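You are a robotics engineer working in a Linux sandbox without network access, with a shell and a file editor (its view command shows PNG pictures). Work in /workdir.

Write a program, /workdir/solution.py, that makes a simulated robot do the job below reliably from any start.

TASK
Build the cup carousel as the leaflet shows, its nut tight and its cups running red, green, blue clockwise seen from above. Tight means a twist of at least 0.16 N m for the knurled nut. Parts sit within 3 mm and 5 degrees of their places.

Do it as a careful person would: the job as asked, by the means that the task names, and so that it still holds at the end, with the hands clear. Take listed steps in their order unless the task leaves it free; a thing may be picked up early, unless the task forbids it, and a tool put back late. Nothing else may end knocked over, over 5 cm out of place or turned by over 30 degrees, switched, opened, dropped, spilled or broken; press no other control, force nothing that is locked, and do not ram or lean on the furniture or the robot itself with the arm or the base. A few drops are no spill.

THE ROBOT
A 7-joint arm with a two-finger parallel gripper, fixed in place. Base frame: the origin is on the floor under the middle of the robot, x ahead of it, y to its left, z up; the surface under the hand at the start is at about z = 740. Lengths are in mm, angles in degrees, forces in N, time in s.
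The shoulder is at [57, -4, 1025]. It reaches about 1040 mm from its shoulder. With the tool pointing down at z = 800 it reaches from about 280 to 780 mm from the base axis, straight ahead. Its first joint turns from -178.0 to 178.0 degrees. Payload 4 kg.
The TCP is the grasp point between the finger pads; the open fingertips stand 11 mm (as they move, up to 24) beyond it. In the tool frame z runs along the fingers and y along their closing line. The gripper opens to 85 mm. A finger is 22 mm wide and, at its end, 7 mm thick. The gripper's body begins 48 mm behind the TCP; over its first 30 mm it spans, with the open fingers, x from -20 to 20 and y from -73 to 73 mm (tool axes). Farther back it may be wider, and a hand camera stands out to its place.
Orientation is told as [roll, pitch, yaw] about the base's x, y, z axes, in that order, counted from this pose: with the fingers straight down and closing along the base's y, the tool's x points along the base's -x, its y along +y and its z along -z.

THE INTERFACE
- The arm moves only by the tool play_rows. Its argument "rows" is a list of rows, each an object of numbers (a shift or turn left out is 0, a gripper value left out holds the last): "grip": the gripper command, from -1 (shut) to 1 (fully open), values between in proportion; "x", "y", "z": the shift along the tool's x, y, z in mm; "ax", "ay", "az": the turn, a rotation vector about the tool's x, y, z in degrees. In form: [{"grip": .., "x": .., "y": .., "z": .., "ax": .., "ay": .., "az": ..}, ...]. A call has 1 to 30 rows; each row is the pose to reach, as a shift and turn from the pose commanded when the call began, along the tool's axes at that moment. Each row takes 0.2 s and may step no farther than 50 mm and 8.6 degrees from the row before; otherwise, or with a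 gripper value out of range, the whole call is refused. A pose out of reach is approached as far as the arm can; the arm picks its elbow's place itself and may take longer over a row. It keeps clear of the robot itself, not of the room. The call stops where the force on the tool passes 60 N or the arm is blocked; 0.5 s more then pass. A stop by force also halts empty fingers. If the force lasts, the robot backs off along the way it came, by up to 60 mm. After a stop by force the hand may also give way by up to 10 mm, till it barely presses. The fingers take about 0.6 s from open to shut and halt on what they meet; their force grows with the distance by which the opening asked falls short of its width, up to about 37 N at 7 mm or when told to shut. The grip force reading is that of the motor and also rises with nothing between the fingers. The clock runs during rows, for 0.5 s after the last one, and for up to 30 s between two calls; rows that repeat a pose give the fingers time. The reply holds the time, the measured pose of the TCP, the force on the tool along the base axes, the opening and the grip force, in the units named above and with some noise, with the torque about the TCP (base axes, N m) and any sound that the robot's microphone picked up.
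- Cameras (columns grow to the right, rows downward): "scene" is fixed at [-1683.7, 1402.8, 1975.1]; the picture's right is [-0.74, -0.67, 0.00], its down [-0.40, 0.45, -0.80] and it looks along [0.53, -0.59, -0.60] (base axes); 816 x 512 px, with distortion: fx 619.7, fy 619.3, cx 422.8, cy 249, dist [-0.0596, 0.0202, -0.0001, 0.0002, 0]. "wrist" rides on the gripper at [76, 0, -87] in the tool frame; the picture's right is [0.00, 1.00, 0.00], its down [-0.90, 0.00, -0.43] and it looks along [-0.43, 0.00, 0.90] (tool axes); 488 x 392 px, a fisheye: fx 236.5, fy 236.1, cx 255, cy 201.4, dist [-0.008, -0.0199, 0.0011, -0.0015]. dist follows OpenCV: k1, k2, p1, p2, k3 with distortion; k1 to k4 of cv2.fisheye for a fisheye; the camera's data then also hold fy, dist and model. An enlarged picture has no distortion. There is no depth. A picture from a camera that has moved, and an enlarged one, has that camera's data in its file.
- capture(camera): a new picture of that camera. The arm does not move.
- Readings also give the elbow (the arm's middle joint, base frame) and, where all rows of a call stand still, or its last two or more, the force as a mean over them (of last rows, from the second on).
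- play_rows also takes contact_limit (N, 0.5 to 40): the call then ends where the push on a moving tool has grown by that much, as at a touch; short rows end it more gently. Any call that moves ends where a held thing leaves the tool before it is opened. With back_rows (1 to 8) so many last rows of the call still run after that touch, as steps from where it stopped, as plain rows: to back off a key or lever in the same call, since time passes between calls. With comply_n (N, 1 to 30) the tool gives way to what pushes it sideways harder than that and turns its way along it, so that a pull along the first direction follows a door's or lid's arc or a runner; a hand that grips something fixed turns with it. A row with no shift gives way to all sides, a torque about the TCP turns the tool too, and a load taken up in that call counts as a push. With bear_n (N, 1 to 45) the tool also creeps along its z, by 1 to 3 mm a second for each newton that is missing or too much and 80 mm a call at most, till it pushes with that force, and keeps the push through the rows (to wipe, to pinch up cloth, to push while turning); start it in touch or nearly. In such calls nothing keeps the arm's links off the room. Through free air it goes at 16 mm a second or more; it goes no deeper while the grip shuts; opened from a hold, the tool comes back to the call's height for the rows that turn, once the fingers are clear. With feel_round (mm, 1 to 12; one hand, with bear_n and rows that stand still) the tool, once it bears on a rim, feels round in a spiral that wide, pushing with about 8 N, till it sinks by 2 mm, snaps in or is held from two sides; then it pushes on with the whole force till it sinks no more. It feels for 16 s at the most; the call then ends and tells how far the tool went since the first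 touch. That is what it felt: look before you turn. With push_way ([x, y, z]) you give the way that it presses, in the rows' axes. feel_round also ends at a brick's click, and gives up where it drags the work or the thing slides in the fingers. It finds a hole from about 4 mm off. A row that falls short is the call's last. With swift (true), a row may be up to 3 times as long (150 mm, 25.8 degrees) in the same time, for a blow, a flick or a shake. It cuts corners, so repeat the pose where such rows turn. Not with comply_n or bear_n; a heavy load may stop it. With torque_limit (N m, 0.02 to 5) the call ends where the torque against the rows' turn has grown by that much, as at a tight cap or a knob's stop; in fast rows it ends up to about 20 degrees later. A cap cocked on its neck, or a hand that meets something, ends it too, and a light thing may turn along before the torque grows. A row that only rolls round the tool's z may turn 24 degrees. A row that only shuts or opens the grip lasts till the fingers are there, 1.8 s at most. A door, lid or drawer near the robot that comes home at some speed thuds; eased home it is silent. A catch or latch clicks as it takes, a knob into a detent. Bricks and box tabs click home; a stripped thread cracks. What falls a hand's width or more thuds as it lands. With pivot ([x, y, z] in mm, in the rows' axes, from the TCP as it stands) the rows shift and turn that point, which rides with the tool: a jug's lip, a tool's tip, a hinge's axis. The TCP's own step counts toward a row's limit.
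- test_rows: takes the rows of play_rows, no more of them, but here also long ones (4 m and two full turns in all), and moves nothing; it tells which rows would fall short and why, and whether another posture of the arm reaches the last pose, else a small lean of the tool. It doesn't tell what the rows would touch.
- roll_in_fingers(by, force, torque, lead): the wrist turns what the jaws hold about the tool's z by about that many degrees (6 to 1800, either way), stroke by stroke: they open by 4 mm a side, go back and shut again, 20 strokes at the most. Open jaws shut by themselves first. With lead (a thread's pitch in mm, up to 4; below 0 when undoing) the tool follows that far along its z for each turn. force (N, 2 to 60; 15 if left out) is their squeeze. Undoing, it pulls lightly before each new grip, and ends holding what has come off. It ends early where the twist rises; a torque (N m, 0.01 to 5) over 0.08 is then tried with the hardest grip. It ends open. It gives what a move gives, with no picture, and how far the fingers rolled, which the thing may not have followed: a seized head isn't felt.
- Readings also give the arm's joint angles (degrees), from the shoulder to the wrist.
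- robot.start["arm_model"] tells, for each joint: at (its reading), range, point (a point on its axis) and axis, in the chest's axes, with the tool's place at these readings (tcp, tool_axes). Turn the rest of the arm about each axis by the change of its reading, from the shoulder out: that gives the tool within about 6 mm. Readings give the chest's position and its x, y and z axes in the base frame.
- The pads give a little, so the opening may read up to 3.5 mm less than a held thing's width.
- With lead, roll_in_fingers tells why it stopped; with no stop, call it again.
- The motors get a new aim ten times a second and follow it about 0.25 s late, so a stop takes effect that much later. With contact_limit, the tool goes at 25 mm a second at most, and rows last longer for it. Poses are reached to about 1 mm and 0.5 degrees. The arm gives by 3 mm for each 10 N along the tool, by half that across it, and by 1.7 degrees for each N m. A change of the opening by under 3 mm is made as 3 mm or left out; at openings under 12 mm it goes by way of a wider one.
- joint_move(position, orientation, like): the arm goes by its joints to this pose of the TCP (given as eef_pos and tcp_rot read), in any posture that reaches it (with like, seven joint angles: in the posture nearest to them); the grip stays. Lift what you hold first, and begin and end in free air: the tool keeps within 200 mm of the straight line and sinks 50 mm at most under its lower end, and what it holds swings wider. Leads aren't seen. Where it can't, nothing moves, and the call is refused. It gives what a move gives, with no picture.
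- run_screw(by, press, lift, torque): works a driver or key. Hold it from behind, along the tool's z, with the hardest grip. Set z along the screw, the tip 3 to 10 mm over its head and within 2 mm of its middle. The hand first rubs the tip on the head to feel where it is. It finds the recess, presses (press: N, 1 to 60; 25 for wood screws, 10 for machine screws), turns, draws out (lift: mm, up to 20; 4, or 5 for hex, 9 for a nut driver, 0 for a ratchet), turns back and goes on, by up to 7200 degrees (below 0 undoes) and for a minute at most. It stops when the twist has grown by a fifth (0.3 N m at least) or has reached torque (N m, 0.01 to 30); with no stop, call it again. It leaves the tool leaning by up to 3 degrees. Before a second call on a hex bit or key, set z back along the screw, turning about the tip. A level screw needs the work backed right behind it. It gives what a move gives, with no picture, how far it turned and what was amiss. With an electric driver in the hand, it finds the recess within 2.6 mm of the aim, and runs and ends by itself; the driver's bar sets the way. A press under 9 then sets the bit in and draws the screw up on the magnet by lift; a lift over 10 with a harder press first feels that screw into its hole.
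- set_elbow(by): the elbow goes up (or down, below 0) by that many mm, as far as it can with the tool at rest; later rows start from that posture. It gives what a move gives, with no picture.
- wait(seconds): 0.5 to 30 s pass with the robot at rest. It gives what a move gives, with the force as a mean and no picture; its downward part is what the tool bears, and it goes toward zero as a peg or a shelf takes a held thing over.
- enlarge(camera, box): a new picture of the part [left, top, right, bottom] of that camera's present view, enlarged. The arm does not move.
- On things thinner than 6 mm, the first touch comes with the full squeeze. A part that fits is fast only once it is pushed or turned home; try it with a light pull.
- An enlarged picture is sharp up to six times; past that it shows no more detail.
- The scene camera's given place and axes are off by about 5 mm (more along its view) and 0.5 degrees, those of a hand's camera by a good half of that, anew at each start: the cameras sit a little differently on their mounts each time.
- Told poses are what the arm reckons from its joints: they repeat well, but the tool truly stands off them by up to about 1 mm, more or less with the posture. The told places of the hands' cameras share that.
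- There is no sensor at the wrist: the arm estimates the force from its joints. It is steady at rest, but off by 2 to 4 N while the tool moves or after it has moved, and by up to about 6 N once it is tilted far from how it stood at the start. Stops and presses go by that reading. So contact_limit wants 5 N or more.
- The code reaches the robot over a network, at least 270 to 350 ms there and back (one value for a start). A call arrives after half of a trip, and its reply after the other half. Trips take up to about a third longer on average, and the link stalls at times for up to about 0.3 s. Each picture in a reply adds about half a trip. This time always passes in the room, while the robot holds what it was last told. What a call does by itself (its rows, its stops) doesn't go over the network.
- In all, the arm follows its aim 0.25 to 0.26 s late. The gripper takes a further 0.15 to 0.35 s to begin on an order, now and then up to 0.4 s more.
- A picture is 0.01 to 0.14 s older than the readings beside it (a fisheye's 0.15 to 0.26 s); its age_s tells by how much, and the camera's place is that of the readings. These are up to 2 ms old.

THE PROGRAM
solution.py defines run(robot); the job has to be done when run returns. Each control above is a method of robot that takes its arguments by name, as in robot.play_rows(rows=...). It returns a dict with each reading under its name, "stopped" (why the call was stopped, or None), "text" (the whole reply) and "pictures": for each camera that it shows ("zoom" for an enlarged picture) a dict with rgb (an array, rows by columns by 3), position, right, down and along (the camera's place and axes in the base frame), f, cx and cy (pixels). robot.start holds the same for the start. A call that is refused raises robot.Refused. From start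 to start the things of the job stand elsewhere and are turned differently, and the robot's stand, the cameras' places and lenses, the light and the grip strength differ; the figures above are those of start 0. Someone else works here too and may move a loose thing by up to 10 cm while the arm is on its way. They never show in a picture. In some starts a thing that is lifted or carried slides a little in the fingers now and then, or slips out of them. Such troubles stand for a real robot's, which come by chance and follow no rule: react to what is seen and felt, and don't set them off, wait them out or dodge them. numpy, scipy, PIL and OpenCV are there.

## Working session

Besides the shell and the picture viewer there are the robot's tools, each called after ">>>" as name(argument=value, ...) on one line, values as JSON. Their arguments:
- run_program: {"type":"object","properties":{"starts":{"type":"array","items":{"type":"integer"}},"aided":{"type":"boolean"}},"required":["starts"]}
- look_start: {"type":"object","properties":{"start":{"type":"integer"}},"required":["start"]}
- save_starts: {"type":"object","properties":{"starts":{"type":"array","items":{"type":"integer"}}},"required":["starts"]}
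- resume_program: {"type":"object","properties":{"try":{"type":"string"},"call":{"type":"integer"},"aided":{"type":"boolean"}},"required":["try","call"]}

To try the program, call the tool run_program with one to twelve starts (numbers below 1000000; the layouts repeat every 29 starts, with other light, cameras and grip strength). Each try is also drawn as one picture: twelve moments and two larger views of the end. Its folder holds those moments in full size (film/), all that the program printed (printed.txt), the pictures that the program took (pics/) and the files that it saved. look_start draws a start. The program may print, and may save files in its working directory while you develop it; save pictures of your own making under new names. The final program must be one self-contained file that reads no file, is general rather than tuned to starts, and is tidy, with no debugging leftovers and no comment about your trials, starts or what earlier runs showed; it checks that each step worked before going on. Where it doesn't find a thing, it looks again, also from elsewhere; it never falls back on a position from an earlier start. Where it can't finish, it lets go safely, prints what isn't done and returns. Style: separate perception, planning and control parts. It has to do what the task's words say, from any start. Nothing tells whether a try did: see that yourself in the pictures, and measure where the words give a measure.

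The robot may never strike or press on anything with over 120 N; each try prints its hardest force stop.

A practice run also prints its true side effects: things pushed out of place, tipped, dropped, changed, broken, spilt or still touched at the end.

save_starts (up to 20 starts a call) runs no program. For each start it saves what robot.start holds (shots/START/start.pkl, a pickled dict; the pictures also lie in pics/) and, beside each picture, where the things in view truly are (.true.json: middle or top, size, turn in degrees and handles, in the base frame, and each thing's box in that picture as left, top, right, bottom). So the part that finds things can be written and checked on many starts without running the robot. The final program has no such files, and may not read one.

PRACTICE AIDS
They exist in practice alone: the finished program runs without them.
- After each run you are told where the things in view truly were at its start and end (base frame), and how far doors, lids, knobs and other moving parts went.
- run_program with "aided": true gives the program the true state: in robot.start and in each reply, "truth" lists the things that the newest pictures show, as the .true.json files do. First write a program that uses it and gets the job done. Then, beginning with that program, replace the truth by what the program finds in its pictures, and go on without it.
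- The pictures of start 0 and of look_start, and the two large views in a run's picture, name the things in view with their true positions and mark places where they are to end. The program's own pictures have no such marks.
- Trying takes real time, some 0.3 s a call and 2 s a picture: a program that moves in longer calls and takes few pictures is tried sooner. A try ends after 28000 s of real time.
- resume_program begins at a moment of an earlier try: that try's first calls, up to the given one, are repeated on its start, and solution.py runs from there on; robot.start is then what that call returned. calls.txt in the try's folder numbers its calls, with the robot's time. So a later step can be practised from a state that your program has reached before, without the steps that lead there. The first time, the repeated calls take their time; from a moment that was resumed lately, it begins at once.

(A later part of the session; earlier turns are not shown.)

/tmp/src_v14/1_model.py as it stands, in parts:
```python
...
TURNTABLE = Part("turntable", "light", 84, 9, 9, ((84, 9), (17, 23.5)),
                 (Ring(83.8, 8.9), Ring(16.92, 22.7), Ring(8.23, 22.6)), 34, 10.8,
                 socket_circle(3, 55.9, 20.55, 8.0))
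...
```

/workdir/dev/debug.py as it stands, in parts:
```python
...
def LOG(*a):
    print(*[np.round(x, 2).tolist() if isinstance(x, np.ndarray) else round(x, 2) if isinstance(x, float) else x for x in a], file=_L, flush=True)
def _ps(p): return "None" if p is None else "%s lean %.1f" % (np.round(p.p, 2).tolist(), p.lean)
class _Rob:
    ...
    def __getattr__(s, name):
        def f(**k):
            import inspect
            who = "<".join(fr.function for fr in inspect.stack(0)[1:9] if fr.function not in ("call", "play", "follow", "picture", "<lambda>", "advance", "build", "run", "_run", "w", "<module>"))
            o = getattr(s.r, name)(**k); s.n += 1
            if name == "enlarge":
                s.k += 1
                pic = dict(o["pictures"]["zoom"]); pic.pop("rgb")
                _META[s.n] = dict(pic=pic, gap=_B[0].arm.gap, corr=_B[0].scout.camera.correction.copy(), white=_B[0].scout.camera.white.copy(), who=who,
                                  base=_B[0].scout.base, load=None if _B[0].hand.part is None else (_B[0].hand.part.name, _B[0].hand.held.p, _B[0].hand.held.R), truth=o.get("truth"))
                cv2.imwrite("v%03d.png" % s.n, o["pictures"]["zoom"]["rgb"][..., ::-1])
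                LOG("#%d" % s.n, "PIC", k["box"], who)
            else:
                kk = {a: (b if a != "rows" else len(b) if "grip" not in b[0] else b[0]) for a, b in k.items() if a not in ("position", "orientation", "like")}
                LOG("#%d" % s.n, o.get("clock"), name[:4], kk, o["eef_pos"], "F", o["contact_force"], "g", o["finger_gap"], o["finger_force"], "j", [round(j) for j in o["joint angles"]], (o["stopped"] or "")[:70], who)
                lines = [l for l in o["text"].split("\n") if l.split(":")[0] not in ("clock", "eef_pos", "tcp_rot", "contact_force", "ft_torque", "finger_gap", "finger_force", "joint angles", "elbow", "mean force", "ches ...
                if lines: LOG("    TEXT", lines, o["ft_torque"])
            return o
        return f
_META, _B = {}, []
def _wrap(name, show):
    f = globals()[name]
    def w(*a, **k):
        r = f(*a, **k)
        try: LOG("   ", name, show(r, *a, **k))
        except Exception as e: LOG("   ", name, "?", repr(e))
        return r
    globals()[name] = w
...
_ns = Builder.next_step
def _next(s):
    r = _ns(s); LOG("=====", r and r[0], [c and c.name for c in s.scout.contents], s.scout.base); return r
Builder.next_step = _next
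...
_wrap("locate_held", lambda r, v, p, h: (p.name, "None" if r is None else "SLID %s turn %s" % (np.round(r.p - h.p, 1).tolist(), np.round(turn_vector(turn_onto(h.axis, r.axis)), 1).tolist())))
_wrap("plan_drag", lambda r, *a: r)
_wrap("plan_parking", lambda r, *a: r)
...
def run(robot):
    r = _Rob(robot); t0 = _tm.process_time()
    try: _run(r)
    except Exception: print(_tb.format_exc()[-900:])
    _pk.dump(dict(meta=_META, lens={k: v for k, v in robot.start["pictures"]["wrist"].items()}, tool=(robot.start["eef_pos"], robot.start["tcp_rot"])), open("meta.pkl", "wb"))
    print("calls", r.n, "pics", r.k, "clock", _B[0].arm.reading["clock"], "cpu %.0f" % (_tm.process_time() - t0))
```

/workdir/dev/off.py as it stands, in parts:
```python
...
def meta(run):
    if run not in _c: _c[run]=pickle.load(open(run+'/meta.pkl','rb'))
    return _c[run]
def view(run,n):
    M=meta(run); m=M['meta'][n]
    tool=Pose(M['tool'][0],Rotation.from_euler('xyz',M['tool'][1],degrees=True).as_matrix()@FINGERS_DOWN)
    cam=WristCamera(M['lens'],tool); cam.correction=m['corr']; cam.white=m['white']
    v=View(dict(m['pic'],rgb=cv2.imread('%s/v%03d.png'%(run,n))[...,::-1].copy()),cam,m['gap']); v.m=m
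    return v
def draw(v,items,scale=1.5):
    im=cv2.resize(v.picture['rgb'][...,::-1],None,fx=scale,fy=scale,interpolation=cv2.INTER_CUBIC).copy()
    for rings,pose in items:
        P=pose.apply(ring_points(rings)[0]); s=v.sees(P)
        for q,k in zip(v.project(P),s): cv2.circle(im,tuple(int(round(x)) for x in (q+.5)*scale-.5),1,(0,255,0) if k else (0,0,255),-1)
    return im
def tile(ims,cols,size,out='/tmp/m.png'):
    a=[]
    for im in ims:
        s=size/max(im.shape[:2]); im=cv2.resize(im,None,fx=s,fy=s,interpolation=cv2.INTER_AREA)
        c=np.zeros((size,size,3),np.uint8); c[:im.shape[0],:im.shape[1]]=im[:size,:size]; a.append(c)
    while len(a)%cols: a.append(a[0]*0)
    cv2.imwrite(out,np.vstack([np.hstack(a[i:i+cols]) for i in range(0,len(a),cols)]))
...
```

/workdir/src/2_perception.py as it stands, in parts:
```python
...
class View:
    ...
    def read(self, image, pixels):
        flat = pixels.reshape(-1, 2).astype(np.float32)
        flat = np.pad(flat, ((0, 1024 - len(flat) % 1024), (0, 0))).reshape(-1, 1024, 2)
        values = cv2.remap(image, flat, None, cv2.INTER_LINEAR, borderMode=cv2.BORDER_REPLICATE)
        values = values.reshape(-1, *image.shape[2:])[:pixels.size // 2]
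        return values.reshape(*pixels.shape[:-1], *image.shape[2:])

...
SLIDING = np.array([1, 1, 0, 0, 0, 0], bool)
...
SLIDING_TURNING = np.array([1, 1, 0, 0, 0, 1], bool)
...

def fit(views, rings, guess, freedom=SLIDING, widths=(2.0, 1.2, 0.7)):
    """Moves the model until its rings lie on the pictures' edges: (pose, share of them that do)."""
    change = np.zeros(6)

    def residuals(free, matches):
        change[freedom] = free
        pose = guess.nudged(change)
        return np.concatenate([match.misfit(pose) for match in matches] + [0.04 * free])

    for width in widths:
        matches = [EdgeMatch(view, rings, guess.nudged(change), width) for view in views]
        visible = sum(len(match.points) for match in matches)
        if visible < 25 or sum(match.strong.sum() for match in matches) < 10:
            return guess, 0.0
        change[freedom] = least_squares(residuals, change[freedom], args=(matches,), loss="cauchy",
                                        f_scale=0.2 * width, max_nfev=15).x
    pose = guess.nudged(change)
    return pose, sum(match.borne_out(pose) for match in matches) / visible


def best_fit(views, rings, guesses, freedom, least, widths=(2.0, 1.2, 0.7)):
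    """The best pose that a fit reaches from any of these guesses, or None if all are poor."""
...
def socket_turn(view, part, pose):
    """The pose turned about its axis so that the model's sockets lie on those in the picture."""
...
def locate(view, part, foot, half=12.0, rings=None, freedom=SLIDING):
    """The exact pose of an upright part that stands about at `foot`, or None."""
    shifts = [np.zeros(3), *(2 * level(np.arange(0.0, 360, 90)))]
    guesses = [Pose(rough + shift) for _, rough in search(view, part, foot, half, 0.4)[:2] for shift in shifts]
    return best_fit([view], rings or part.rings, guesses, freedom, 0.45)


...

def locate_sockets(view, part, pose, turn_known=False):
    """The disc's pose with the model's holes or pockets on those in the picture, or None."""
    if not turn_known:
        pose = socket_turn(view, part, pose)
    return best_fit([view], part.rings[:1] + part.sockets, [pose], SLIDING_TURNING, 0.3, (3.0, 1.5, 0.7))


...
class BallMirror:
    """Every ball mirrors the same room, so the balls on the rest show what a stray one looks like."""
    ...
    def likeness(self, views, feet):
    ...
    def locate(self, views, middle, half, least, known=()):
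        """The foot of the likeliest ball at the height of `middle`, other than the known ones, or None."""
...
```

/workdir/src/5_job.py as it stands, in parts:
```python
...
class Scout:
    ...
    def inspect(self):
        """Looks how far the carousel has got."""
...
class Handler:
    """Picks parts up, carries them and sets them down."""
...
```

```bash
        steps = np.r_[0, apart(under[1:, -1], under[:-1, -1])]
        cost = steps @ (1 + heights / 8 + 30 * unknown + 20 * too_far)
        return float(cost), tools, np.maximum(heights, 8 + 12 * unknown)
'''),
('''    return [tool.shifted(height * UP) for tool, height in zip(tools, ramps.max(1))] + [end]
''','''    return [tool.shifted(height * UP) for tool, height in zip(tools, ramps.max(1))] + [end]
'''))

edit('src/4_control.py',
('''        self.load_width = None

    @property
    def pose''','''        self.grip = 1.0             # the last gripper command
        self.load_width = None      # the width of what the fingers should be holding

    @property
    def pose'''),
('''        if self.reading["stopped"] or control not in ("play_rows", "wait"):
            self.aim = self.pose
        if self.load_width is not None and not self.holds(self.load_width):
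            self.load_width, self.aim = None, self.pose
            raise Dropped("it slipped out of the fingers")
        return bool(self.reading["stopped"])
''','''        stopped = bool(self.reading["stopped"])
        if stopped or control not in ("play_rows", "wait"):
            self.aim = self.pose
        if self.load_width is not None and not self.holds(self.load_width):
            if abs(self.gap - self.load_width) < 8:
                self.reading = self.robot.play_rows(rows=[{"grip": self.grip}])
            if not self.holds(self.load_width):
                self.load_width, self.aim = None, self.pose
                raise Trouble("a part slipped out of the fingers")
        return stopped
'''),
('''raise Trouble("the arm did not get to its place")''','''raise Blocked("the arm did not get to its place")'''),
('''        grip = float(np.clip(2 * gap / FULLY_OPEN - 1, -1, 1))
        self.call("play_rows", rows=[{"grip": grip}])

    def grasp(self, width, squeeze):
        self.set_gap(width - squeeze)
''','''        self.grip = float(np.clip(2 * gap / FULLY_OPEN - 1, -1, 1))
        self.call("play_rows", rows=[{"grip": self.grip}])

    def grasp(self, width, squeeze):
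        before = self.gap
        self.set_gap(width - squeeze)
'''),
('''            raise Trouble("the fingers closed to %.0f mm, not on the part" % self.gap)
''','''            self.set_gap(before)
            raise Trouble("the fingers did not close on the part")
'''),
('''    def rise(self''','''    def unscrew(self):
        """Rolls a nut back up its thread; tells whether it has come off."""
        self.call("roll_in_fingers", by=-1800, force=30, lead=-THREAD_PITCH)
        return self.holds(NUT.grip_width)

    def rise(self'''))
E
cat > src/5_job.py <<'E'


# ======================================================================================
# The job
# ======================================================================================

LOOSE_PARTS = (CAGE, REST, TURNTABLE, NUT) + CUPS
# Azimuths, distance from the shoulder and tilt of the overviews that make up a sweep.
SWEEPS = (((65, 35, 5, -25), 390, 30), ((-50, -20, 10, 40, 70, 100), 430, 12),
          ((90, 60, 30, 0, -30, -60), 470, 38))
# Turn of the hand, height and sideways shift of the views that calibrate the camera.
CALIBRATION_VIEWS = ((-60, 230, -70), (-120, 135, 0), (0, 140, -60), (120, 135, 0), (60, 230, 70), (0, 140, 60))
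NUT_TORQUE = 0.3
MOST_STEPS, MOST_REPEATS = 70, 8


class Scout:
    """Takes the camera to where it is needed and keeps track of where things are."""

    def __init__(self, robot, arm):
        self.robot, self.arm, self.reach = robot, arm, arm.reach
        self.camera = WristCamera(robot.start["pictures"]["wrist"], arm.pose)
        self.table = self.mirror = None
        self.loose = {}         # part -> pose, for what is not yet fixed on the carousel
        self.lost = None        # a loose part that has to be looked for
        self.spare_balls = []   # feet of the balls on the rest
        self.board = []         # the rest's exact shape, as solids
        self.last_ball = None   # where a ball last left the fingers
        self.base = None        # the base's foot
        self.top, self.top_pose = BASE, None    # the uppermost disc on the spindle
        self.contents = []      # what sits in each of its holes or pockets

    # ---- pictures ----

    def picture(self, points):
        box = self.camera.box_around(self.arm.pose, points)
        return View(self.robot.enlarge(camera="wrist", box=box)["pictures"]["zoom"], self.camera, self.arm.gap)

    def look(self, foot, radius, height=0.0):
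        rim = foot + radius * level(np.arange(0.0, 360, 20))
        return self.picture(np.vstack([rim, rim + height * UP]))

    def hover(self, target, distance, offset=0):
        self.arm.travel(plan_look(self.reach, target, distance, offset))
        self.arm.set_gap(FULLY_OPEN)

    def sweep(self, azimuths, distance, tilt):
        views = []
        for azimuth in azimuths:
            self.arm.travel(overview(self.reach, azimuth, distance, tilt))
            window = [(-56, -19, 100), (56, -19, 100), (0, -101, 100), (0, 23, 100)]
            views.append(self.picture((self.arm.pose @ self.camera.on_tool).apply(window)))
        return views

    def circle(self, spot):
        """Views of a spot on the table from three sides."""
        views = []
        for offset in (-80, 0, 80):
            self.hover(spot, 200, offset)
            views.append(self.look(spot, 170))
        return views

    # ---- getting ready ----

    def survey(self):
        """Finds the base, the bare table round it and all loose parts."""
        views = []
        for sweep in SWEEPS:
            views += self.sweep(*sweep)
            self.base = best_place(views, BASE)
            if self.base is None:
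                continue
            self.camera.white = table_colour(min(views, key=lambda view: apart(view.middle, self.base)), self.base)
            self.table = TableMap(views, self.base)
            self.table.add(self.base, BASE.radius + 20)
            for part in LOOSE_PARTS:
                self.note(part, best_place(views, part, self.table))
            if len(self.loose) == len(LOOSE_PARTS):
                return
        missing = [part.name for part in LOOSE_PARTS if part not in self.loose]
        raise Trouble("not found: " + (BASE.name if self.base is None else ", ".join(missing)))

    def calibrate(self):
        """Learns how the camera sits on the hand by looking at the base from several sides."""
        views, feet = [], []
        for offset, distance, aside in CALIBRATION_VIEWS:
            self.hover(self.base + aside * level(self.reach.azimuth(self.base) + offset + 90), distance, offset)
            view = self.look(self.base, BASE.radius + 25, 20)
            pose = locate(view, BASE, feet[-1] if feet else self.base, 20, (RACE,), SHIFTING)
            if pose is not None:
                views.append(view)
                feet.append(pose.p)
        if len(views) < len(CALIBRATION_VIEWS) - 1:
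            raise Trouble("the base was not where it had been seen")
        correction, base, misfit = calibrate(views, feet)
        if misfit > 0.8:
            raise Trouble("the views of the base disagree")
        self.camera.correction, self.base = correction, base

    # ---- loose parts ----

    def note(self, part, foot):
        if foot is not None:
            self.loose[part] = Pose([*foot[:2], TABLE_Z])
            self.table.add(foot, part.radius + 12)

    def refresh(self, view):
        """Follows the loose parts in this view that have been moved."""
        for part, pose in self.loose.items():
            if on_table(pose) and view.sees(pose.p + part.radius * level(np.arange(0.0, 360, 45))).all():
                near = best_place([view], part, None, pose.p, part.radius + 20 if part is REST else 15)
                self.note(part, best_place([view], part, self.table, pose.p, 170) if near is None else near)

    def search_upright(self, part, last):
        """Where an upright part is that was at `last`: nearby, or else anywhere on the table."""
        self.hover(last, 240)
        foot = best_place([self.look(last, 220)], part, self.table, last, 200)
        for sweep in SWEEPS:
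            if foot is None:
                foot = best_place(self.sweep(*sweep), part, self.table, last, 500)
        return foot

    def find(self, part):
        """The pose of a part that has been moved or has fallen."""
        for index, spot in enumerate(plan_search(self.reach, self.loose[part].p, self.table)):
            pose = locate_fallen(self.circle(spot), part, spot)
            if pose is not None:
                return pose
            foot = self.search_upright(part, spot) if index == 0 else None
            if foot is not None:
                return Pose(foot)
        raise GiveUp("the %s cannot be found" % part.name)

    def find_spare_balls(self):
        """Looks where the rest is and which balls still lie on it."""
        for _ in range(3):
            last = self.loose[REST].p
            self.hover(last, 150)
            self.refresh(self.look(last, 160))
            view = self.look(last, 90, 30)
            rest = best_place([view], REST, None, last, 100)
            if rest is not None and apart(rest, last) < 25:
                break
            self.note(REST, self.search_upright(REST, last))
        rest = self.loose[REST].p
        self.spare_balls = locate_balls(view, rest + BALL_ON_REST * UP, 65)
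        cells = level_grid(rest + REST.height * UP, REST.radius, 5).reshape(-1, 3)
        self.board = [(x, y, 2.5, z) for x, y, z in cells[shows_wood(view, cells)]]
        if self.mirror is None and self.spare_balls:
            self.mirror = BallMirror(view, self.spare_balls)

    def find_stray_ball(self, most_spots):
        """The foot of a ball that lies neither in the cage nor in the rest, or None."""
        if self.mirror is None:
            return None
        known = self.spare_balls + list(self.sockets)
        start = self.loose[REST].p if self.last_ball is None else self.last_ball
        supports = ((self.seat(CAGE) + CAGE.far_edge * UP, CAGE.radius),
                    (self.base + BASE.far_edge * UP, BASE.radius),
                    (self.loose[REST].p + REST.height * UP, REST.radius))
        for spot in plan_search(self.reach, start, self.table)[:most_spots]:
            views = self.circle(spot)
            for middle, half in ((spot, 200),) + supports:
                foot = self.mirror.locate(views, middle, half, 0.55, known)
                if foot is not None:
                    return foot
        return None

    def look_again(self, part, place):
        """The part's pose as the hand, now close by, sees it; None if it is gone."""
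        view = self.look(place.apply([0, 0, part.height / 2]) - part.height / 2 * UP, part.radius + 14, part.height)
        if part is BALL:
            if any(apart(place.p, foot) < 1 for foot in self.spare_balls):
                foot = next(iter(locate_balls(view, place.p, 6)), None)
            else:
                foot = self.mirror.locate([view], place.p, 6, 0.35)
            return None if foot is None else Pose(foot)
        if on_table(place):
            return locate(view, part, place.p, 6)
        return best_fit([view], part.rings, [place], SLIDING, 0.25)

    # ---- the carousel ----

    def seat(self, part, place=None):
        """Where the part's foot belongs: on the spindle's axis, or at the given place."""
        return np.r_[(self.base if place is None else place)[:2], TABLE_Z + SEAT[part]]

    @property
    def sockets(self):
        if not self.top.sockets:
            return np.zeros((0, 3))
        return self.top_pose.apply([(ring.x, ring.y, 0) for ring in self.top.sockets])

    def is_on_stud(self, part):
        pose = self.loose[part]
        return part is NUT and apart(pose.p, self.base) < 3 and pose.lean < 8

    def misplaced(self):
        """A part that has been let go, but is neither on the table nor where it belongs."""
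        return next((part for part, pose in self.loose.items()
                     if not (on_table(pose) or part in self.contents or self.is_on_stud(part))), None)

    def inspect(self):
        """Looks how far the carousel has got."""
        self.hover(self.seat(self.top), 150)
        view = self.look(self.base, TURNTABLE.radius + 18, SEAT[self.top] + 30)
        following = CAGE if self.top is BASE else TURNTABLE
        seated = following in self.loose and locate_seated(view, following, self.seat(following), 4)
        if seated:
            self.top, self.top_pose, self.contents = following, seated, []
            del self.loose[following]
        pose = locate(view, self.top, self.seat(self.top), 15)
        if pose is not None and self.top.sockets:
            pose = locate_sockets(view, self.top, pose)
        if pose is None:
            self.lost = self.misplaced()
            self.find_carousel()
            raise Trouble("the carousel was not where it had been seen")
        self.base, self.top_pose = self.seat(BASE, pose.p), pose
        if self.top is CAGE:
            self.contents = [BALL if holds_ball(view, hole) else None for hole in self.sockets]
        elif self.top is TURNTABLE:
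            self.contents = [self.cup_in(view, pocket) for pocket in self.sockets]
        self.lost = self.misplaced()

    def cup_in(self, view, pocket):
        for cup in CUPS:
            pose = locate_seated(view, cup, self.seat(cup, pocket))
            if pose is not None:
                self.loose[cup] = pose
                return cup
        return None

    def find_carousel(self):
        """Follows the carousel, with all that is on it, if it has been moved."""
        part = TURNTABLE if self.top is TURNTABLE else BASE
        foot = self.search_upright(part, self.seat(part))
        if foot is not None:
            shift = self.seat(BASE, foot) - self.base
            self.base = self.base + shift
            self.table.add(self.base, BASE.radius + 20)
            self.top_pose = self.top_pose and self.top_pose.shifted(shift)
            self.loose = {part: pose if on_table(pose) else pose.shifted(shift) for part, pose in self.loose.items()}

    def obstacles(self, but=None):
        """Everything known to stand on the table, as solids."""
        stack = [BASE, CAGE, TURNTABLE]
        fixed = stack[:stack.index(self.top) + 1] + ([] if NUT in self.loose else [NUT])
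        things = [(part, Pose(self.seat(part))) for part in fixed] + list(self.loose.items())
        things = [(part, pose) for part, pose in things if part is not but]
        things += [(BALL, Pose(foot)) for foot in self.spare_balls]
        things += [(BALL, Pose(self.seat(BALL, hole))) for hole, part in zip(self.sockets, self.contents)
                   if part is BALL]
        return [solid for part, pose in things for solid in solids_of(part, pose)]


class Handler:
    """Picks parts up, carries them and sets them down."""

    def __init__(self, arm, scout):
        self.arm, self.scout, self.reach = arm, scout, arm.reach
        self.part = self.held = None        # what is held, and its pose in the tool frame
        self.tilt = self.origin = None      # the grip's tilt, and where the part was taken from

    @property
    def load(self):
        return self.arm.pose @ self.held

    def pick(self, part, goal, tilts=TILTS):
        """Takes a part from the table with a grip that suits the goal."""
        arm, scout = self.arm, self.scout
        for _ in range(3):
            last = scout.loose[part]
            _, heading, tilt = plan_grip(self.reach, part, last, scout.obstacles(part), goal, tilts)
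            grip = grip_on(part, last, heading, tilt)
            arm.travel(self.reach.within(grip.shifted(-LOOK_BACK * grip.axis + 25 * np.sin(np.radians(tilt)) * UP)))
            arm.set_gap(FULLY_OPEN)
            scout.refresh(scout.look(last.p, 160))
            if apart(scout.loose[part].p, last.p) > 15:
                continue
            place = locate(scout.look(last.p, part.radius + 22, part.height), part, scout.loose[part].p)
            if place is None:
                break
            _, heading = easiest_heading(self.reach, part, place, tilt, scout.obstacles(part))
            if self.take(part, place, heading, tilt):
                return
        scout.lost = part
        raise Trouble("the %s is not where it was" % part.name)

    def take(self, part, place, heading, tilt, aside=0.0):
        """Closes in on a part and grips it; tells whether it was still there."""
        arm = self.arm
        grip = grip_on(part, place.shifted(aside), heading, tilt)
        back = (part.height - part.grip_low + 14) / min(grip.axis[2], -0.5) * grip.axis
        arm.travel(grip.shifted(back + 25 * UP))
        arm.set_gap(part.grip_width + 14)
        arm.move([grip.shifted(back)], 60)
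        place = self.scout.look_again(part, place)
        if place is None:
            return False
        grip = grip_on(part, place.shifted(aside), heading, tilt)
        arm.move([grip.shifted(back)], 40)
        if arm.lower(grip, speed=22) > 2.5:
            self.scout.lost = part if part in self.scout.loose else None
            raise Trouble("the fingers met something on the way down to the %s" % part.name)
        arm.grasp(part.grip_width, 5 if part in CUPS else part.grip_width)
        held = arm.pose.inverse() @ place
        self.part, self.held, self.tilt, self.origin = part, held.shifted([0, -held.p[1], 0]), tilt, place.p
        return True

    def upright_at(self, foot, height, heading=None):
        """The easiest tool pose for setting the part down at `foot`, raised by `height`."""
        if heading is None:
            _, heading = easiest_heading(self.reach, self.part, Pose(foot), self.tilt, self.scout.obstacles(self.part))
        return tool_for(self.held, foot + height * UP, hand_rotation(heading, self.tilt))

    def straighten(self):
        """Lifts a leaning part clear of everything and turns it upright."""
        arm, load = self.arm, self.load
        height = TABLE_Z + STUD_TOP + 25 + self.part.radius * np.sin(np.radians(load.lean)) - load.p[2]
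        arm.move([self.reach.within(arm.aim.shifted(height * UP))], 30)
        start, end = arm.aim, self.upright_at(load.p + height * UP, 0)
        arm.move([self.reach.within(self.reach.blend(start, end, share)) for share in np.linspace(0, 1, 15)], 40)

    def carry(self, foot, height, heading=None):
        """Brings the held part, upright, to this height above `foot`."""
        end = self.upright_at(foot, height, heading)
        obstacles = self.scout.obstacles(self.part)
        path = plan_carry(self.reach, self.arm.aim, end, self.part, self.held, obstacles, self.scout.table)
        self.arm.move(path[:1], 40)
        self.arm.move(path[1:], 40 if self.part is BALL else 70)

    def check_grip(self):
        """Measures how the part sits in the fingers."""
        view = self.scout.look(self.load.p, self.part.radius + 13, self.part.height)
        held = locate_held(view, self.part, self.held)
        if held is None:
            raise Trouble("the %s does not sit in the fingers as it should" % self.part.name)
        self.held = held

    def check_target(self, foot):
        """Measures afresh, with the hand in place, where this spot on the carousel is."""
        scout = self.scout
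        view = scout.look(scout.seat(scout.top), scout.top.radius + 10, 10)
        for height in np.arange(0, self.part.far_edge + 1, 8):
            view.cover((view.tool @ self.held).shifted(height * UP), self.part.radius + 2)
        pose = locate_sockets(view, scout.top, scout.top_pose, turn_known=True)
        if pose is None:
            raise Trouble("the carousel is not where it was")
        return (pose @ scout.top_pose.inverse()).apply(foot)

    def holding_at(self, foot):
        return tool_for(self.held, foot, self.arm.aim.R)

    def set_onto(self, foot, entry, touch=7, speed=10):
        """Lowers the part from `entry` above `foot` until it bears; tells how far above it stays."""
        self.arm.settle(self.holding_at(foot + entry * UP))
        return self.arm.lower(self.holding_at(foot - 3 * UP), touch, speed) - 3

    def release(self, extra=12):
        """Opens the fingers, notes where the part is left, and backs away."""
        part, self.part = self.part, None
        if part is BALL:
            self.scout.last_ball = self.load.p
        elif part in self.scout.loose:
            self.scout.loose[part] = self.load
        self.arm.set_gap(part.grip_width + extra)
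        self.arm.move([self.arm.aim.shifted(-20 * self.arm.aim.axis + 25 * UP)], 50)

    def park(self):
        """Sets the held part down on a free spot of the table; a ball goes back where it lay."""
        part, scout = self.part, self.scout
        if self.load.lean > 6:
            self.straighten()
        spot = self.origin
        if part is not BALL:
            spot = plan_parking(self.reach, part, self.load.p, scout.obstacles(part), scout.table)
        self.carry(spot, 16)
        self.arm.lower(self.holding_at(spot - 3 * UP), 6)
        self.release()
        if part is not BALL:
            scout.note(part, spot)

    def after_slip(self):
        """Leaves the place where a part has slipped out, so that it can be looked for."""
        part = self.part
        self.arm.move([self.arm.aim.shifted(12 * UP)], 30)
        self.release(0)
        self.scout.lost = part if part in self.scout.loose else None

    def let_go(self):
        """Ends with empty hands: what is held is lowered until it rests on something."""
        if self.arm.load_width is not None:
            self.arm.lower(self.arm.pose.shifted((TABLE_Z - 3 - self.load.p[2]) * UP), 6)
            self.release()
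        self.arm.rise(200)


class Builder:
    """The steps of the leaflet; a look at the carousel after each one tells which comes next."""

    def __init__(self, robot):
        self.arm = Arm(robot)
        self.reach, self.scout = self.arm.reach, Scout(robot, self.arm)
        self.hand = Handler(self.arm, self.scout)
        self.ready = self.base_drawn = self.nut_tight = False

    def draw_base_closer(self, shift):
        """Slides the base over the table by its spindle."""
        arm, scout = self.arm, self.scout
        _, heading, tilt = plan_grip(self.reach, BASE, Pose(scout.base), scout.obstacles(BASE))
        if not self.hand.take(BASE, Pose(scout.base), heading, tilt):
            raise Trouble("the base is no longer there")
        self.base_drawn = True
        arm.follow([arm.aim.shifted(shift)], 15)
        scout.base = scout.seat(BASE, self.hand.load.p)
        self.hand.release(20)

    def mount_disc(self, part):
        """Slides the cage or the turntable down the spindle."""
        hand, seat = self.hand, self.scout.seat(part)
        hand.pick(part, seat)
        hand.carry(seat, STUD_TOP - SEAT[part] + 11)
        hand.check_grip()
        if hand.set_onto(seat, STUD_TOP - SEAT[part] + 3, 9, 15) > 3:
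            raise Trouble("the %s stuck above its seat" % part.name)
        hand.release()

    def take_ball(self, holes):
        """Takes a ball that has strayed, or else one from the rest; tells which hole it is for."""
        scout = self.scout
        scout.find_spare_balls()
        spare = scout.spare_balls
        foot = scout.find_stray_ball(2 if spare else 20) if len(spare) < len(holes) else None
        if foot is not None:
            obstacles = scout.obstacles(REST) + scout.board
            aside = room_for_fingers(foot, obstacles)
        elif spare:
            foot, aside = min(spare, key=lambda foot: apart(foot, scout.base)), 0.0
            obstacles = [solid for solid in scout.obstacles() if apart(solid, foot) > 1e-6]
        else:
            raise GiveUp("a ball cannot be found")
        hole = max(holes, key=lambda hole: apart(hole, foot))
        _, heading, tilt = plan_grip(self.reach, BALL, Pose(foot + aside), obstacles, hole)
        if not self.hand.take(BALL, Pose(foot), heading, tilt, aside):
            raise Trouble("the ball is no longer there")
        scout.spare_balls = [other for other in spare if other is not foot]
        return hole

    def mount_ball(self):
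        scout, hand = self.scout, self.hand
        hole = self.take_ball([scout.seat(BALL, hole) for hole, part in zip(scout.sockets, scout.contents)
                               if part is None])
        hand.carry(hole, 16)
        hole = hand.check_target(hole)
        self.arm.move([hand.holding_at(hole + 11 * UP)], 40)
        self.arm.lower(hand.holding_at(hole + 3 * UP), 6)
        hand.release(8)

    def put_nut_on_stud(self, heading):
        scout, hand = self.scout, self.hand
        stud = scout.base + STUD_TOP * UP
        if plan_grip(self.reach, NUT, scout.loose[NUT], scout.obstacles(NUT), None, (0,))[0] > 60:
            hand.pick(NUT, None)
            hand.park()
        hand.pick(NUT, stud, (0,))
        hand.carry(stud, 10, heading)
        hand.check_grip()
        if abs(hand.set_onto(hand.check_target(stud) - 2 * UP, 5, 6, 6)) > 2.7:
            raise Trouble("the nut did not meet the stud")

    def mount_nut(self):
        """Starts the nut on its thread and rolls it down until it is tight."""
        arm, scout, hand = self.arm, self.scout, self.hand
        heading = self.reach.azimuth(scout.base) + 120
        if not scout.is_on_stud(NUT):
            self.put_nut_on_stud(heading)
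            arm.turn_pressing(240, 5)
        elif not hand.take(NUT, Pose(scout.loose[NUT].p), heading - 120, 0):
            scout.lost = NUT
            raise Trouble("the nut is no longer on the stud")
        tight, above = False, np.inf
        for _ in range(6):
            if not tight and above > -2:
                tight = arm.screw(NUT_TORQUE)
                above = hand.load.p[2] - scout.seat(NUT)[2]
        if tight and above > 3 and any(arm.unscrew() for _ in range(4)):
            arm.load_width = NUT.grip_width
            raise Trouble("the nut jammed on its thread")
        hand.release()
        if not tight or above > 3:
            scout.lost = NUT
            raise Trouble("the nut did not come tight on its seat")
        self.nut_tight = True
        del scout.loose[NUT]

    def mount_cup(self, cup, index):
        hand = self.hand
        pocket = self.scout.seat(cup, self.scout.sockets[index])
        hand.pick(cup, pocket)
        hand.carry(pocket, 16)
        hand.check_grip()
        if hand.set_onto(hand.check_target(pocket), 8, 6, 8) > 2.5:
            raise Trouble("the %s stuck above its pocket" % cup.name)
        hand.release()

    def retrieve(self, part):
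        """Finds a part and, unless it stands there already, stands it on the table."""
        scout = self.scout
        pose = scout.loose[part] = scout.find(part)
        if on_table(pose):
            scout.note(part, pose.p)
        elif not scout.is_on_stud(part):
            _, heading, tilt = plan_grip(self.reach, part, pose, scout.obstacles(part))
            if not self.hand.take(part, pose, heading, tilt):
                raise Trouble("the %s is no longer there" % part.name)
            self.hand.park()
        scout.lost = None

    def next_step(self):
        """The first step that the carousel still lacks, as a function, or None."""
        scout = self.scout
        if scout.lost is not None:
            return lambda: self.retrieve(scout.lost)
        if scout.top is BASE:
            shift = None if self.base_drawn else plan_drag(self.reach, scout.base, scout.obstacles(BASE), scout.table)
            return lambda: self.mount_disc(CAGE) if shift is None else self.draw_base_closer(shift)
        if scout.top is CAGE:
            return self.mount_ball if None in scout.contents else lambda: self.mount_disc(TURNTABLE)
        if not self.nut_tight:
            return self.mount_nut
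        for cup, index in zip(CUPS, plan_pockets(self.reach, scout.sockets, scout.contents)):
            if cup in scout.contents and scout.contents[index] is not cup:
                return lambda: self.retrieve(cup)
            if cup not in scout.contents:
                return lambda: self.mount_cup(cup, index)
        return None

    def recover(self, trouble):
        """Frees the hand after a step went wrong."""
        arm, hand = self.arm, self.hand
        arm.aim = arm.pose
        if hand.part is not None and arm.load_width is None:
            hand.after_slip()
        elif hand.part is not None:
            hand.park()
        arm.rise()
        if isinstance(trouble, Blocked):
            arm.untangle(self.reach.azimuth(arm.pose.p))

    def advance(self):
        """Does the next step; tells whether there was none left."""
        if not self.ready:
            self.scout.survey()
            self.scout.calibrate()
            self.ready = True
        if self.scout.lost is None:
            self.scout.inspect()
        step = self.next_step()
        if step is not None:
            step()
        return step is None

    def build(self):
        trouble, repeats = None, Counter()
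        for _ in range(MOST_STEPS):
            try:
                if trouble is not None:
                    self.recover(trouble)
                    trouble = None
                if self.advance():
                    return
            except Trouble as error:
                trouble = error
                repeats[str(error)] += 1
                if repeats[str(error)] > MOST_REPEATS:
                    raise GiveUp(str(error))
                print("Trying again: %s." % error)
        raise GiveUp("too many attempts failed")

    def undone(self):
        top, contents = self.scout.top, self.scout.contents
        done = {"ball cage": top is not BASE, "balls": top is TURNTABLE or contents.count(BALL) == 6,
                "turntable": top is TURNTABLE, "nut": self.nut_tight, **{cup.name: cup in contents for cup in CUPS}}
        return [name for name in done if not done[name]]


def run(robot):
    builder = Builder(robot)
    try:
        builder.build()
        print("The carousel is built.")
    except (GiveUp, robot.Refused) as reason:
        print("Stopped: %s. Not done: %s." % (reason, ", ".join(builder.undone()) or "the last check"))
    try:
        builder.hand.let_go()
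    except (Trouble, robot.Refused) as reason:
        print("The hand could not be taken clear: %s." % reason)
E
grep -n -B12 -A3 'stuck' runs/014_start15/log.txt | cut -c1-230
```

```text
373-#237 610.9 play {'rows': 3} [523.5, 269.6, 794.2] F [-0.1, 1.6, -3.3] g 38.9 20.5 j [41, 41, 10, 102, 5, 25, -39]  move<carry<mount_cup
374-#238 617.1 play {'rows': 26} [638.4, 495.1, 843.8] F [-0.1, -0.1, -1.6] g 38.9 21.1 j [38, 63, -8, 41, 8, 61, -3]  move<carry<mount_cup
375-#239 PIC [186, 186, 322, 321] look<check_grip<mount_cup
376-    fit r20 n2 [637.8, 495.73, 796.12] lean 0.9 d=[0.89, 0.18, 0.31] q=0.83
377-    fit r20 n2 [637.73, 495.8, 796.18] lean 1.0 d=[0.83, 0.25, 3.38] q=0.81
378-    fit r20 n2 [637.81, 495.74, 796.12] lean 0.9 d=[0.91, 0.19, 6.32] q=0.83
379-    fit r20 n2 [635.45, 496.49, 786.5] lean 3.2 d=[-1.46, 0.94, 0.69] q=0.48
380-    locate_held ('red cup', 'SLID [0.8, 0.4, -0.1] turn [0.1, 0.5, 0.0]')
381-#240 PIC [129, 176, 355, 372] look<check_target<mount_cup
382-    fit r84 n4 [592.43, 469.81, 777.0] lean 0.0 d=[4.81, 2.45, 0.0] q=0.31
383-#241 620.0 play {'rows': 4} [646.7, 482.6, 835.0] F [0.2, 0.9, -2.0] g 38.9 20.9 j [37, 64, -8, 40, 8, 62, -2]  move<settle<set_onto<mount_cup
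384-#242 622.1 play {'rows': 8, 'contact_limit': 6} [647.1, 483.2, 833.6] F [0.3, 0.7, -0.7] g 38.9 20.6 j [37, 64, -8, 40, 8, 62, -2] stopped in row 6: the force on the tool changed by as much as was aske lower<set_onto<mount_cup
385:!!!!! Trouble('the red cup stuck 7 mm above its seat')
386-    plan_parking [647.11, 350.52, 740.0]
387-    plan_carry [[647, 483, 53], [647, 461, 53], [647, 439, 53], [647, 416, 53], [647, 395, 53], [647, 373, 53], [647, 351, 21]]
388-#243 623.6 play {'rows': 3} [647.4, 482.2, 838.6] F [-0.6, 1.7, -4.1] g 38.9 21.1 j [37, 64, -8, 40, 8, 62, -2]  move<carry<park<recover
```

```bash
cd /workdir && grep -n 'check_target' -A1 runs/01[34]*/log.txt | grep 'fit r' | awk '{print $3, $NF, $(NF-3),$(NF-2)}' | sort | awk '{k=$1; print}' | tr '\n' ';' | cut -c1-3500; python3 - <<'E'
import sys; sys.path.insert(0,'/workdir/dev')
from off import *
run='/workdir/runs/014_start15'
v=view(run,240); print([ (t['name'],t['centre'],t['yaw']) for t in v.m['truth'] if t['name'] in('turntable','carousel base')], v.m['base'])
M=meta(run)['meta']; k=max(k for k in M if k<240 and 'inspect' in M[k]['who']); u=view(run,k)
print([ (t['name'],t['centre'],t['yaw']) for t in u.m['truth'] if t['name'] in('turntable','carousel base')])
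p=locate(u,TURNTABLE,np.r_[v.m['base'][:2],777.]); p=locate_sockets(u,TURNTABLE,p); print(p.p)
tile([draw(u,[(TURNTABLE.rings[:1]+TURNTABLE.sockets,p)]),draw(v,[(TURNTABLE.rings[:1]+TURNTABLE.sockets,p)])],2,600)
E
```

```text
r59 q=0.63 d=[0.5, -0.24,;r59 q=0.67 d=[0.2, 0.61,;r59 q=0.69 d=[-0.13, -0.22,;r59 q=0.69 d=[-0.18, -0.25,;r59 q=0.69 d=[-0.35, -0.18,;r59 q=0.70 d=[-0.14, 0.11,;r59 q=0.70 d=[0.12, -0.12,;r59 q=0.70 d=[0.28, -0.89,;r59 q=0.71 d=[0.2, -0.58,;r59 q=0.72 d=[-0.36, -0.06,;r59 q=0.72 d=[0.16, -0.24,;r59 q=0.72 d=[0.74, -0.53,;r59 q=0.74 d=[0.0, -0.12,;r59 q=0.76 d=[-0.04, 0.69,;r59 q=0.76 d=[-0.19, -0.39,;r59 q=0.83 d=[0.83, 0.17,;r59 q=0.85 d=[-0.28, 0.09,;r59 q=0.86 d=[0.16, 0.45,;r59 q=0.89 d=[0.06, 0.42,;r59 q=0.90 d=[0.53, 0.02,;r59 q=0.91 d=[0.36, 0.14,;r59 q=0.92 d=[0.8, 0.02,;r59 q=0.96 d=[0.4, 0.19,;r59 q=0.96 d=[0.83, 0.19,;r59 q=1.00 d=[-0.1, 0.45,;r59 q=1.00 d=[-0.18, 0.62,;r59 q=1.00 d=[0.02, -0.89,;r59 q=1.00 d=[0.24, -0.35,;r59 q=1.00 d=[0.32, -0.51,;r59 q=1.00 d=[0.33, 0.7,;r59 q=1.00 d=[0.37, -0.06,;r59 q=1.00 d=[0.57, -0.27,;r59 q=1.00 d=[0.61, -0.75,;r84 q=0.31 d=[4.81, 2.45,;r84 q=0.44 d=[2.14, -1.03,;r84 q=0.51 d=[-0.83, 0.36,;r84 q=0.52 d=[-1.05, -0.21,;r84 q=0.57 d=[0.74, 0.33,;r84 q=0.64 d=[-0.47, -0.38,;r84 q=0.70 d=[-0.09, 0.87,;r84 q=0.71 d=[-0.13, -0.69,;r84 q=0.73 d=[0.2, -0.2,;r84 q=0.77 d=[-0.14, -0.05,;r84 q=0.91 d=[-0.28, -0.52,;r84 q=0.91 d=[0.21, -0.23,;r84 q=0.92 d=[0.15, 0.0,;r84 q=0.95 d=[0.63, -0.33,;r84 q=0.97 d=[0.23, 0.14,;r84 q=0.98 d=[0.02, 0.13,;
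[('carousel base', [587.0, 467.0, 775.0], 133.0), ('turntable', [588.0, 467.0, 789.0], -121.0)] [587.62 467.36 740.  ]
[('carousel base', [587.0, 467.0, 775.0], 133.0), ('turntable', [588.0, 467.0, 789.0], -121.0)]
[587.61 467.37 777.  ]
```

View /tmp/m.png

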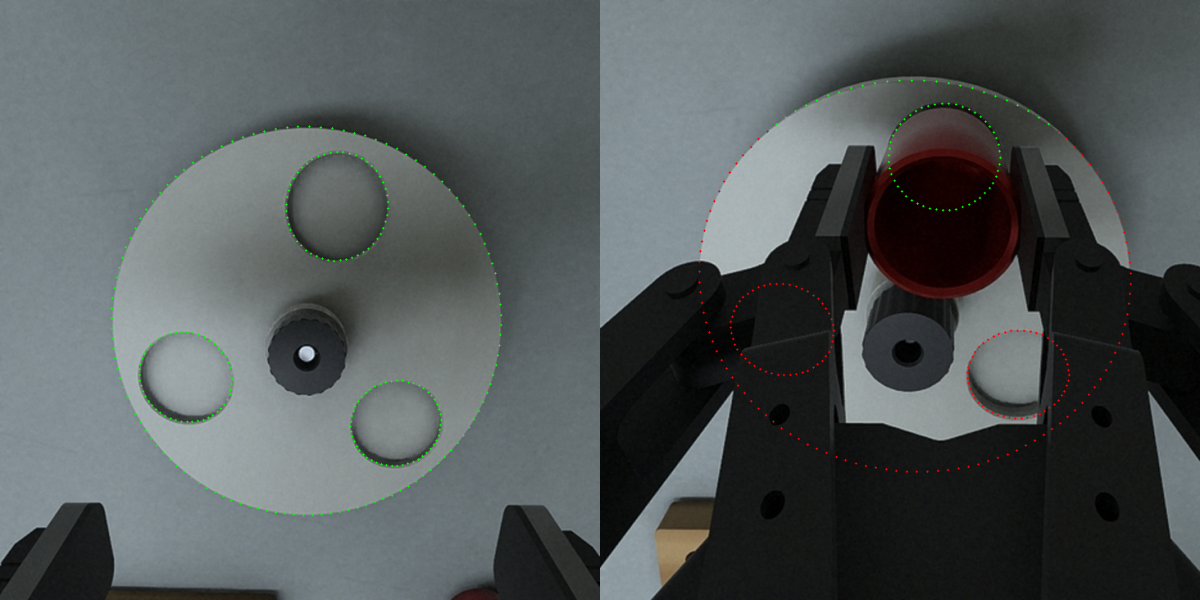

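```bash
cd /workdir && cat > dev/ed.py <<'E'
def edit(f, *pairs):
    s=open(f).read()
    for a,b in pairs:
        assert s.count(a)==1,(f,s.count(a),a[:70])
        s=s.replace(a,b)
    open(f,'w').write(s)
E
python3 - <<'E'
import sys; sys.path.insert(0,'dev')
from ed import edit
edit('src/2_perception.py',
('''def fit(views, rings, guess, freedom=SLIDING, widths=(2.0, 1.2, 0.7)):
    """Moves the model until its rings lie on the pictures' edges: (pose, share of them that do)."""
''','''def fit(views, rings, guess, freedom=SLIDING, widths=(2.0, 1.2, 0.7), anchors=1):
    """Moves the model until its rings lie on the pictures' edges: (pose, share of them that do).

    Each anchor is a weak pull toward the guess, for the directions that the edges leave open.
    """
'''),
('''+ [0.04 * free])''','''+ [0.04 * free] * anchors)'''),
('''def locate_sockets(view, part, pose, turn_known=False):
    """The disc's pose with the model's holes or pockets on those in the picture, or None."""
    if not turn_known:
        pose = socket_turn(view, part, pose)
    return best_fit([view], part.rings[:1] + part.sockets, [pose], SLIDING_TURNING, 0.3, (3.0, 1.5, 0.7))
''','''def locate_sockets(view, part, pose):
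    """The disc's pose with the model's holes or pockets on those in the picture, or None."""
    guess = socket_turn(view, part, pose)
    return best_fit([view], part.rings[:1] + part.sockets, [guess], SLIDING_TURNING, 0.3, (3.0, 1.5, 0.7))


def confirm_sockets(view, part, pose):
    """The disc's known pose, touched up from a view that hides most of it; None if it has moved."""
    pose, quality = fit([view], part.rings[:1] + part.sockets, pose, SLIDING_TURNING, anchors=600)
    return pose if quality > 0.3 else None
'''))
edit('src/5_job.py',('locate_sockets(view, scout.top, scout.top_pose, turn_known=True)','confirm_sockets(view, scout.top, scout.top_pose)'))
edit('dev/debug.py',
('''    r = _ns(s); LOG("=====", r and r[0], [c and c.name for c in s.scout.contents], s.scout.base); return r''',
 '''    r = _ns(s); LOG("=====", s.scout.top.name, "lost", s.scout.lost and s.scout.lost.name, [c and c.name for c in s.scout.contents], s.scout.base); return r'''),
('''            o = getattr(s.r, name)(**k); s.n += 1
''','''            if name == "play_rows" and _INJ.get("armed") and who.startswith("move<carry") and "park" not in who and len(k["rows"]) > 9:
                at = max(2, int(_INJ.pop("armed") * len(k["rows"]))); rows = [dict(r) for r in k["rows"][:at + 4]]
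                for r_ in rows[at:]: r_["grip"] = 2 * (_B[0].arm.load_width + 7) / 85 - 1
                o = s.r.play_rows(rows=rows); s.n += 1
                LOG("#%d INJECTED drop of" % s.n, _B[0].hand.part.name, "row", at, "of", len(k["rows"]), o["eef_pos"])
                k = dict(rows=[{"grip": _B[0].arm.grip}])
            o = getattr(s.r, name)(**k); s.n += 1
'''),
('''_META, _B = {}, []
''','''_META, _B, _INJ = {}, [], {}
exec(_PLAN_SRC)
_carry = Handler.carry
def carry(s, *a, **k):
    import inspect
    if inspect.stack(0)[1].function != "park":
        n = _INJ[s.part.name] = _INJ.get(s.part.name, 0) + 1
        _INJ["armed"] = inject(s.part.name, n, _INJ["rng"])
    try: return _carry(s, *a, **k)
    finally: _INJ.pop("armed", None)
Handler.carry = carry
_ml = BallMirror.locate
def _mloc(s, views, middle, half, least, known=()):
    r = _ml(s, views, middle, half, least, known)
    LOG("    mirror", middle, half, r, None if r is None else float(s.likeness(views, r[None])[0])); return r
BallMirror.locate = _mloc
'''),
('''_wrap("plan_drag"''','''_wrap("locate_fallen", lambda r, v, p, spot: (p.name, np.round(spot).tolist(), _ps(r)))
_wrap("plan_drag"'''),
('''    r = _Rob(robot); t0''','''    _INJ["rng"] = np.random.default_rng(int(abs(robot.start["eef_pos"][0] * 10 + robot.start["eef_pos"][1] * 1000)) + SEED)
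    r = _Rob(robot); t0'''))
E
cat > build.sh <<'E'
#!/bin/bash
cd /workdir
if [ "$1" = final ]; then cat src/[1-9]*.py > solution.py
else (cat src/[1-9]*.py; echo; python3 -c "print('_PLAN_SRC =', repr(open('dev/plan_${1:-none}.py').read()))"; cat dev/debug.py) > solution.py; fi
python3 -c "import ast;ast.parse(open('solution.py').read())" && wc -l solution.py
E
cat > dev/plan_none.py <<'E'
SEED=0
def inject(name, n, rng): return None
E
cat > dev/plan_all.py <<'E'
SEED=1
def inject(name, n, rng):
    if n == 1 or (name == "ball" and n == 4): return rng.uniform(0.15, 0.9)
E
./build.sh all; grep -n "fit(view" src/*.py
```

```text
1804 solution.py
src/2_perception.py:249:def fit(views, rings, guess, freedom=SLIDING, widths=(2.0, 1.2, 0.7), anchors=1):
src/2_perception.py:272:def best_fit(views, rings, guesses, freedom, least, widths=(2.0, 1.2, 0.7)):
src/2_perception.py:276:        pose, quality = fit(views, rings, guess, freedom, widths)
src/2_perception.py:472:    pose = best_fit(views, part.rings, guesses, FLOATING, 0.35, (4.0, 2.0, 1.2, 0.7))
```

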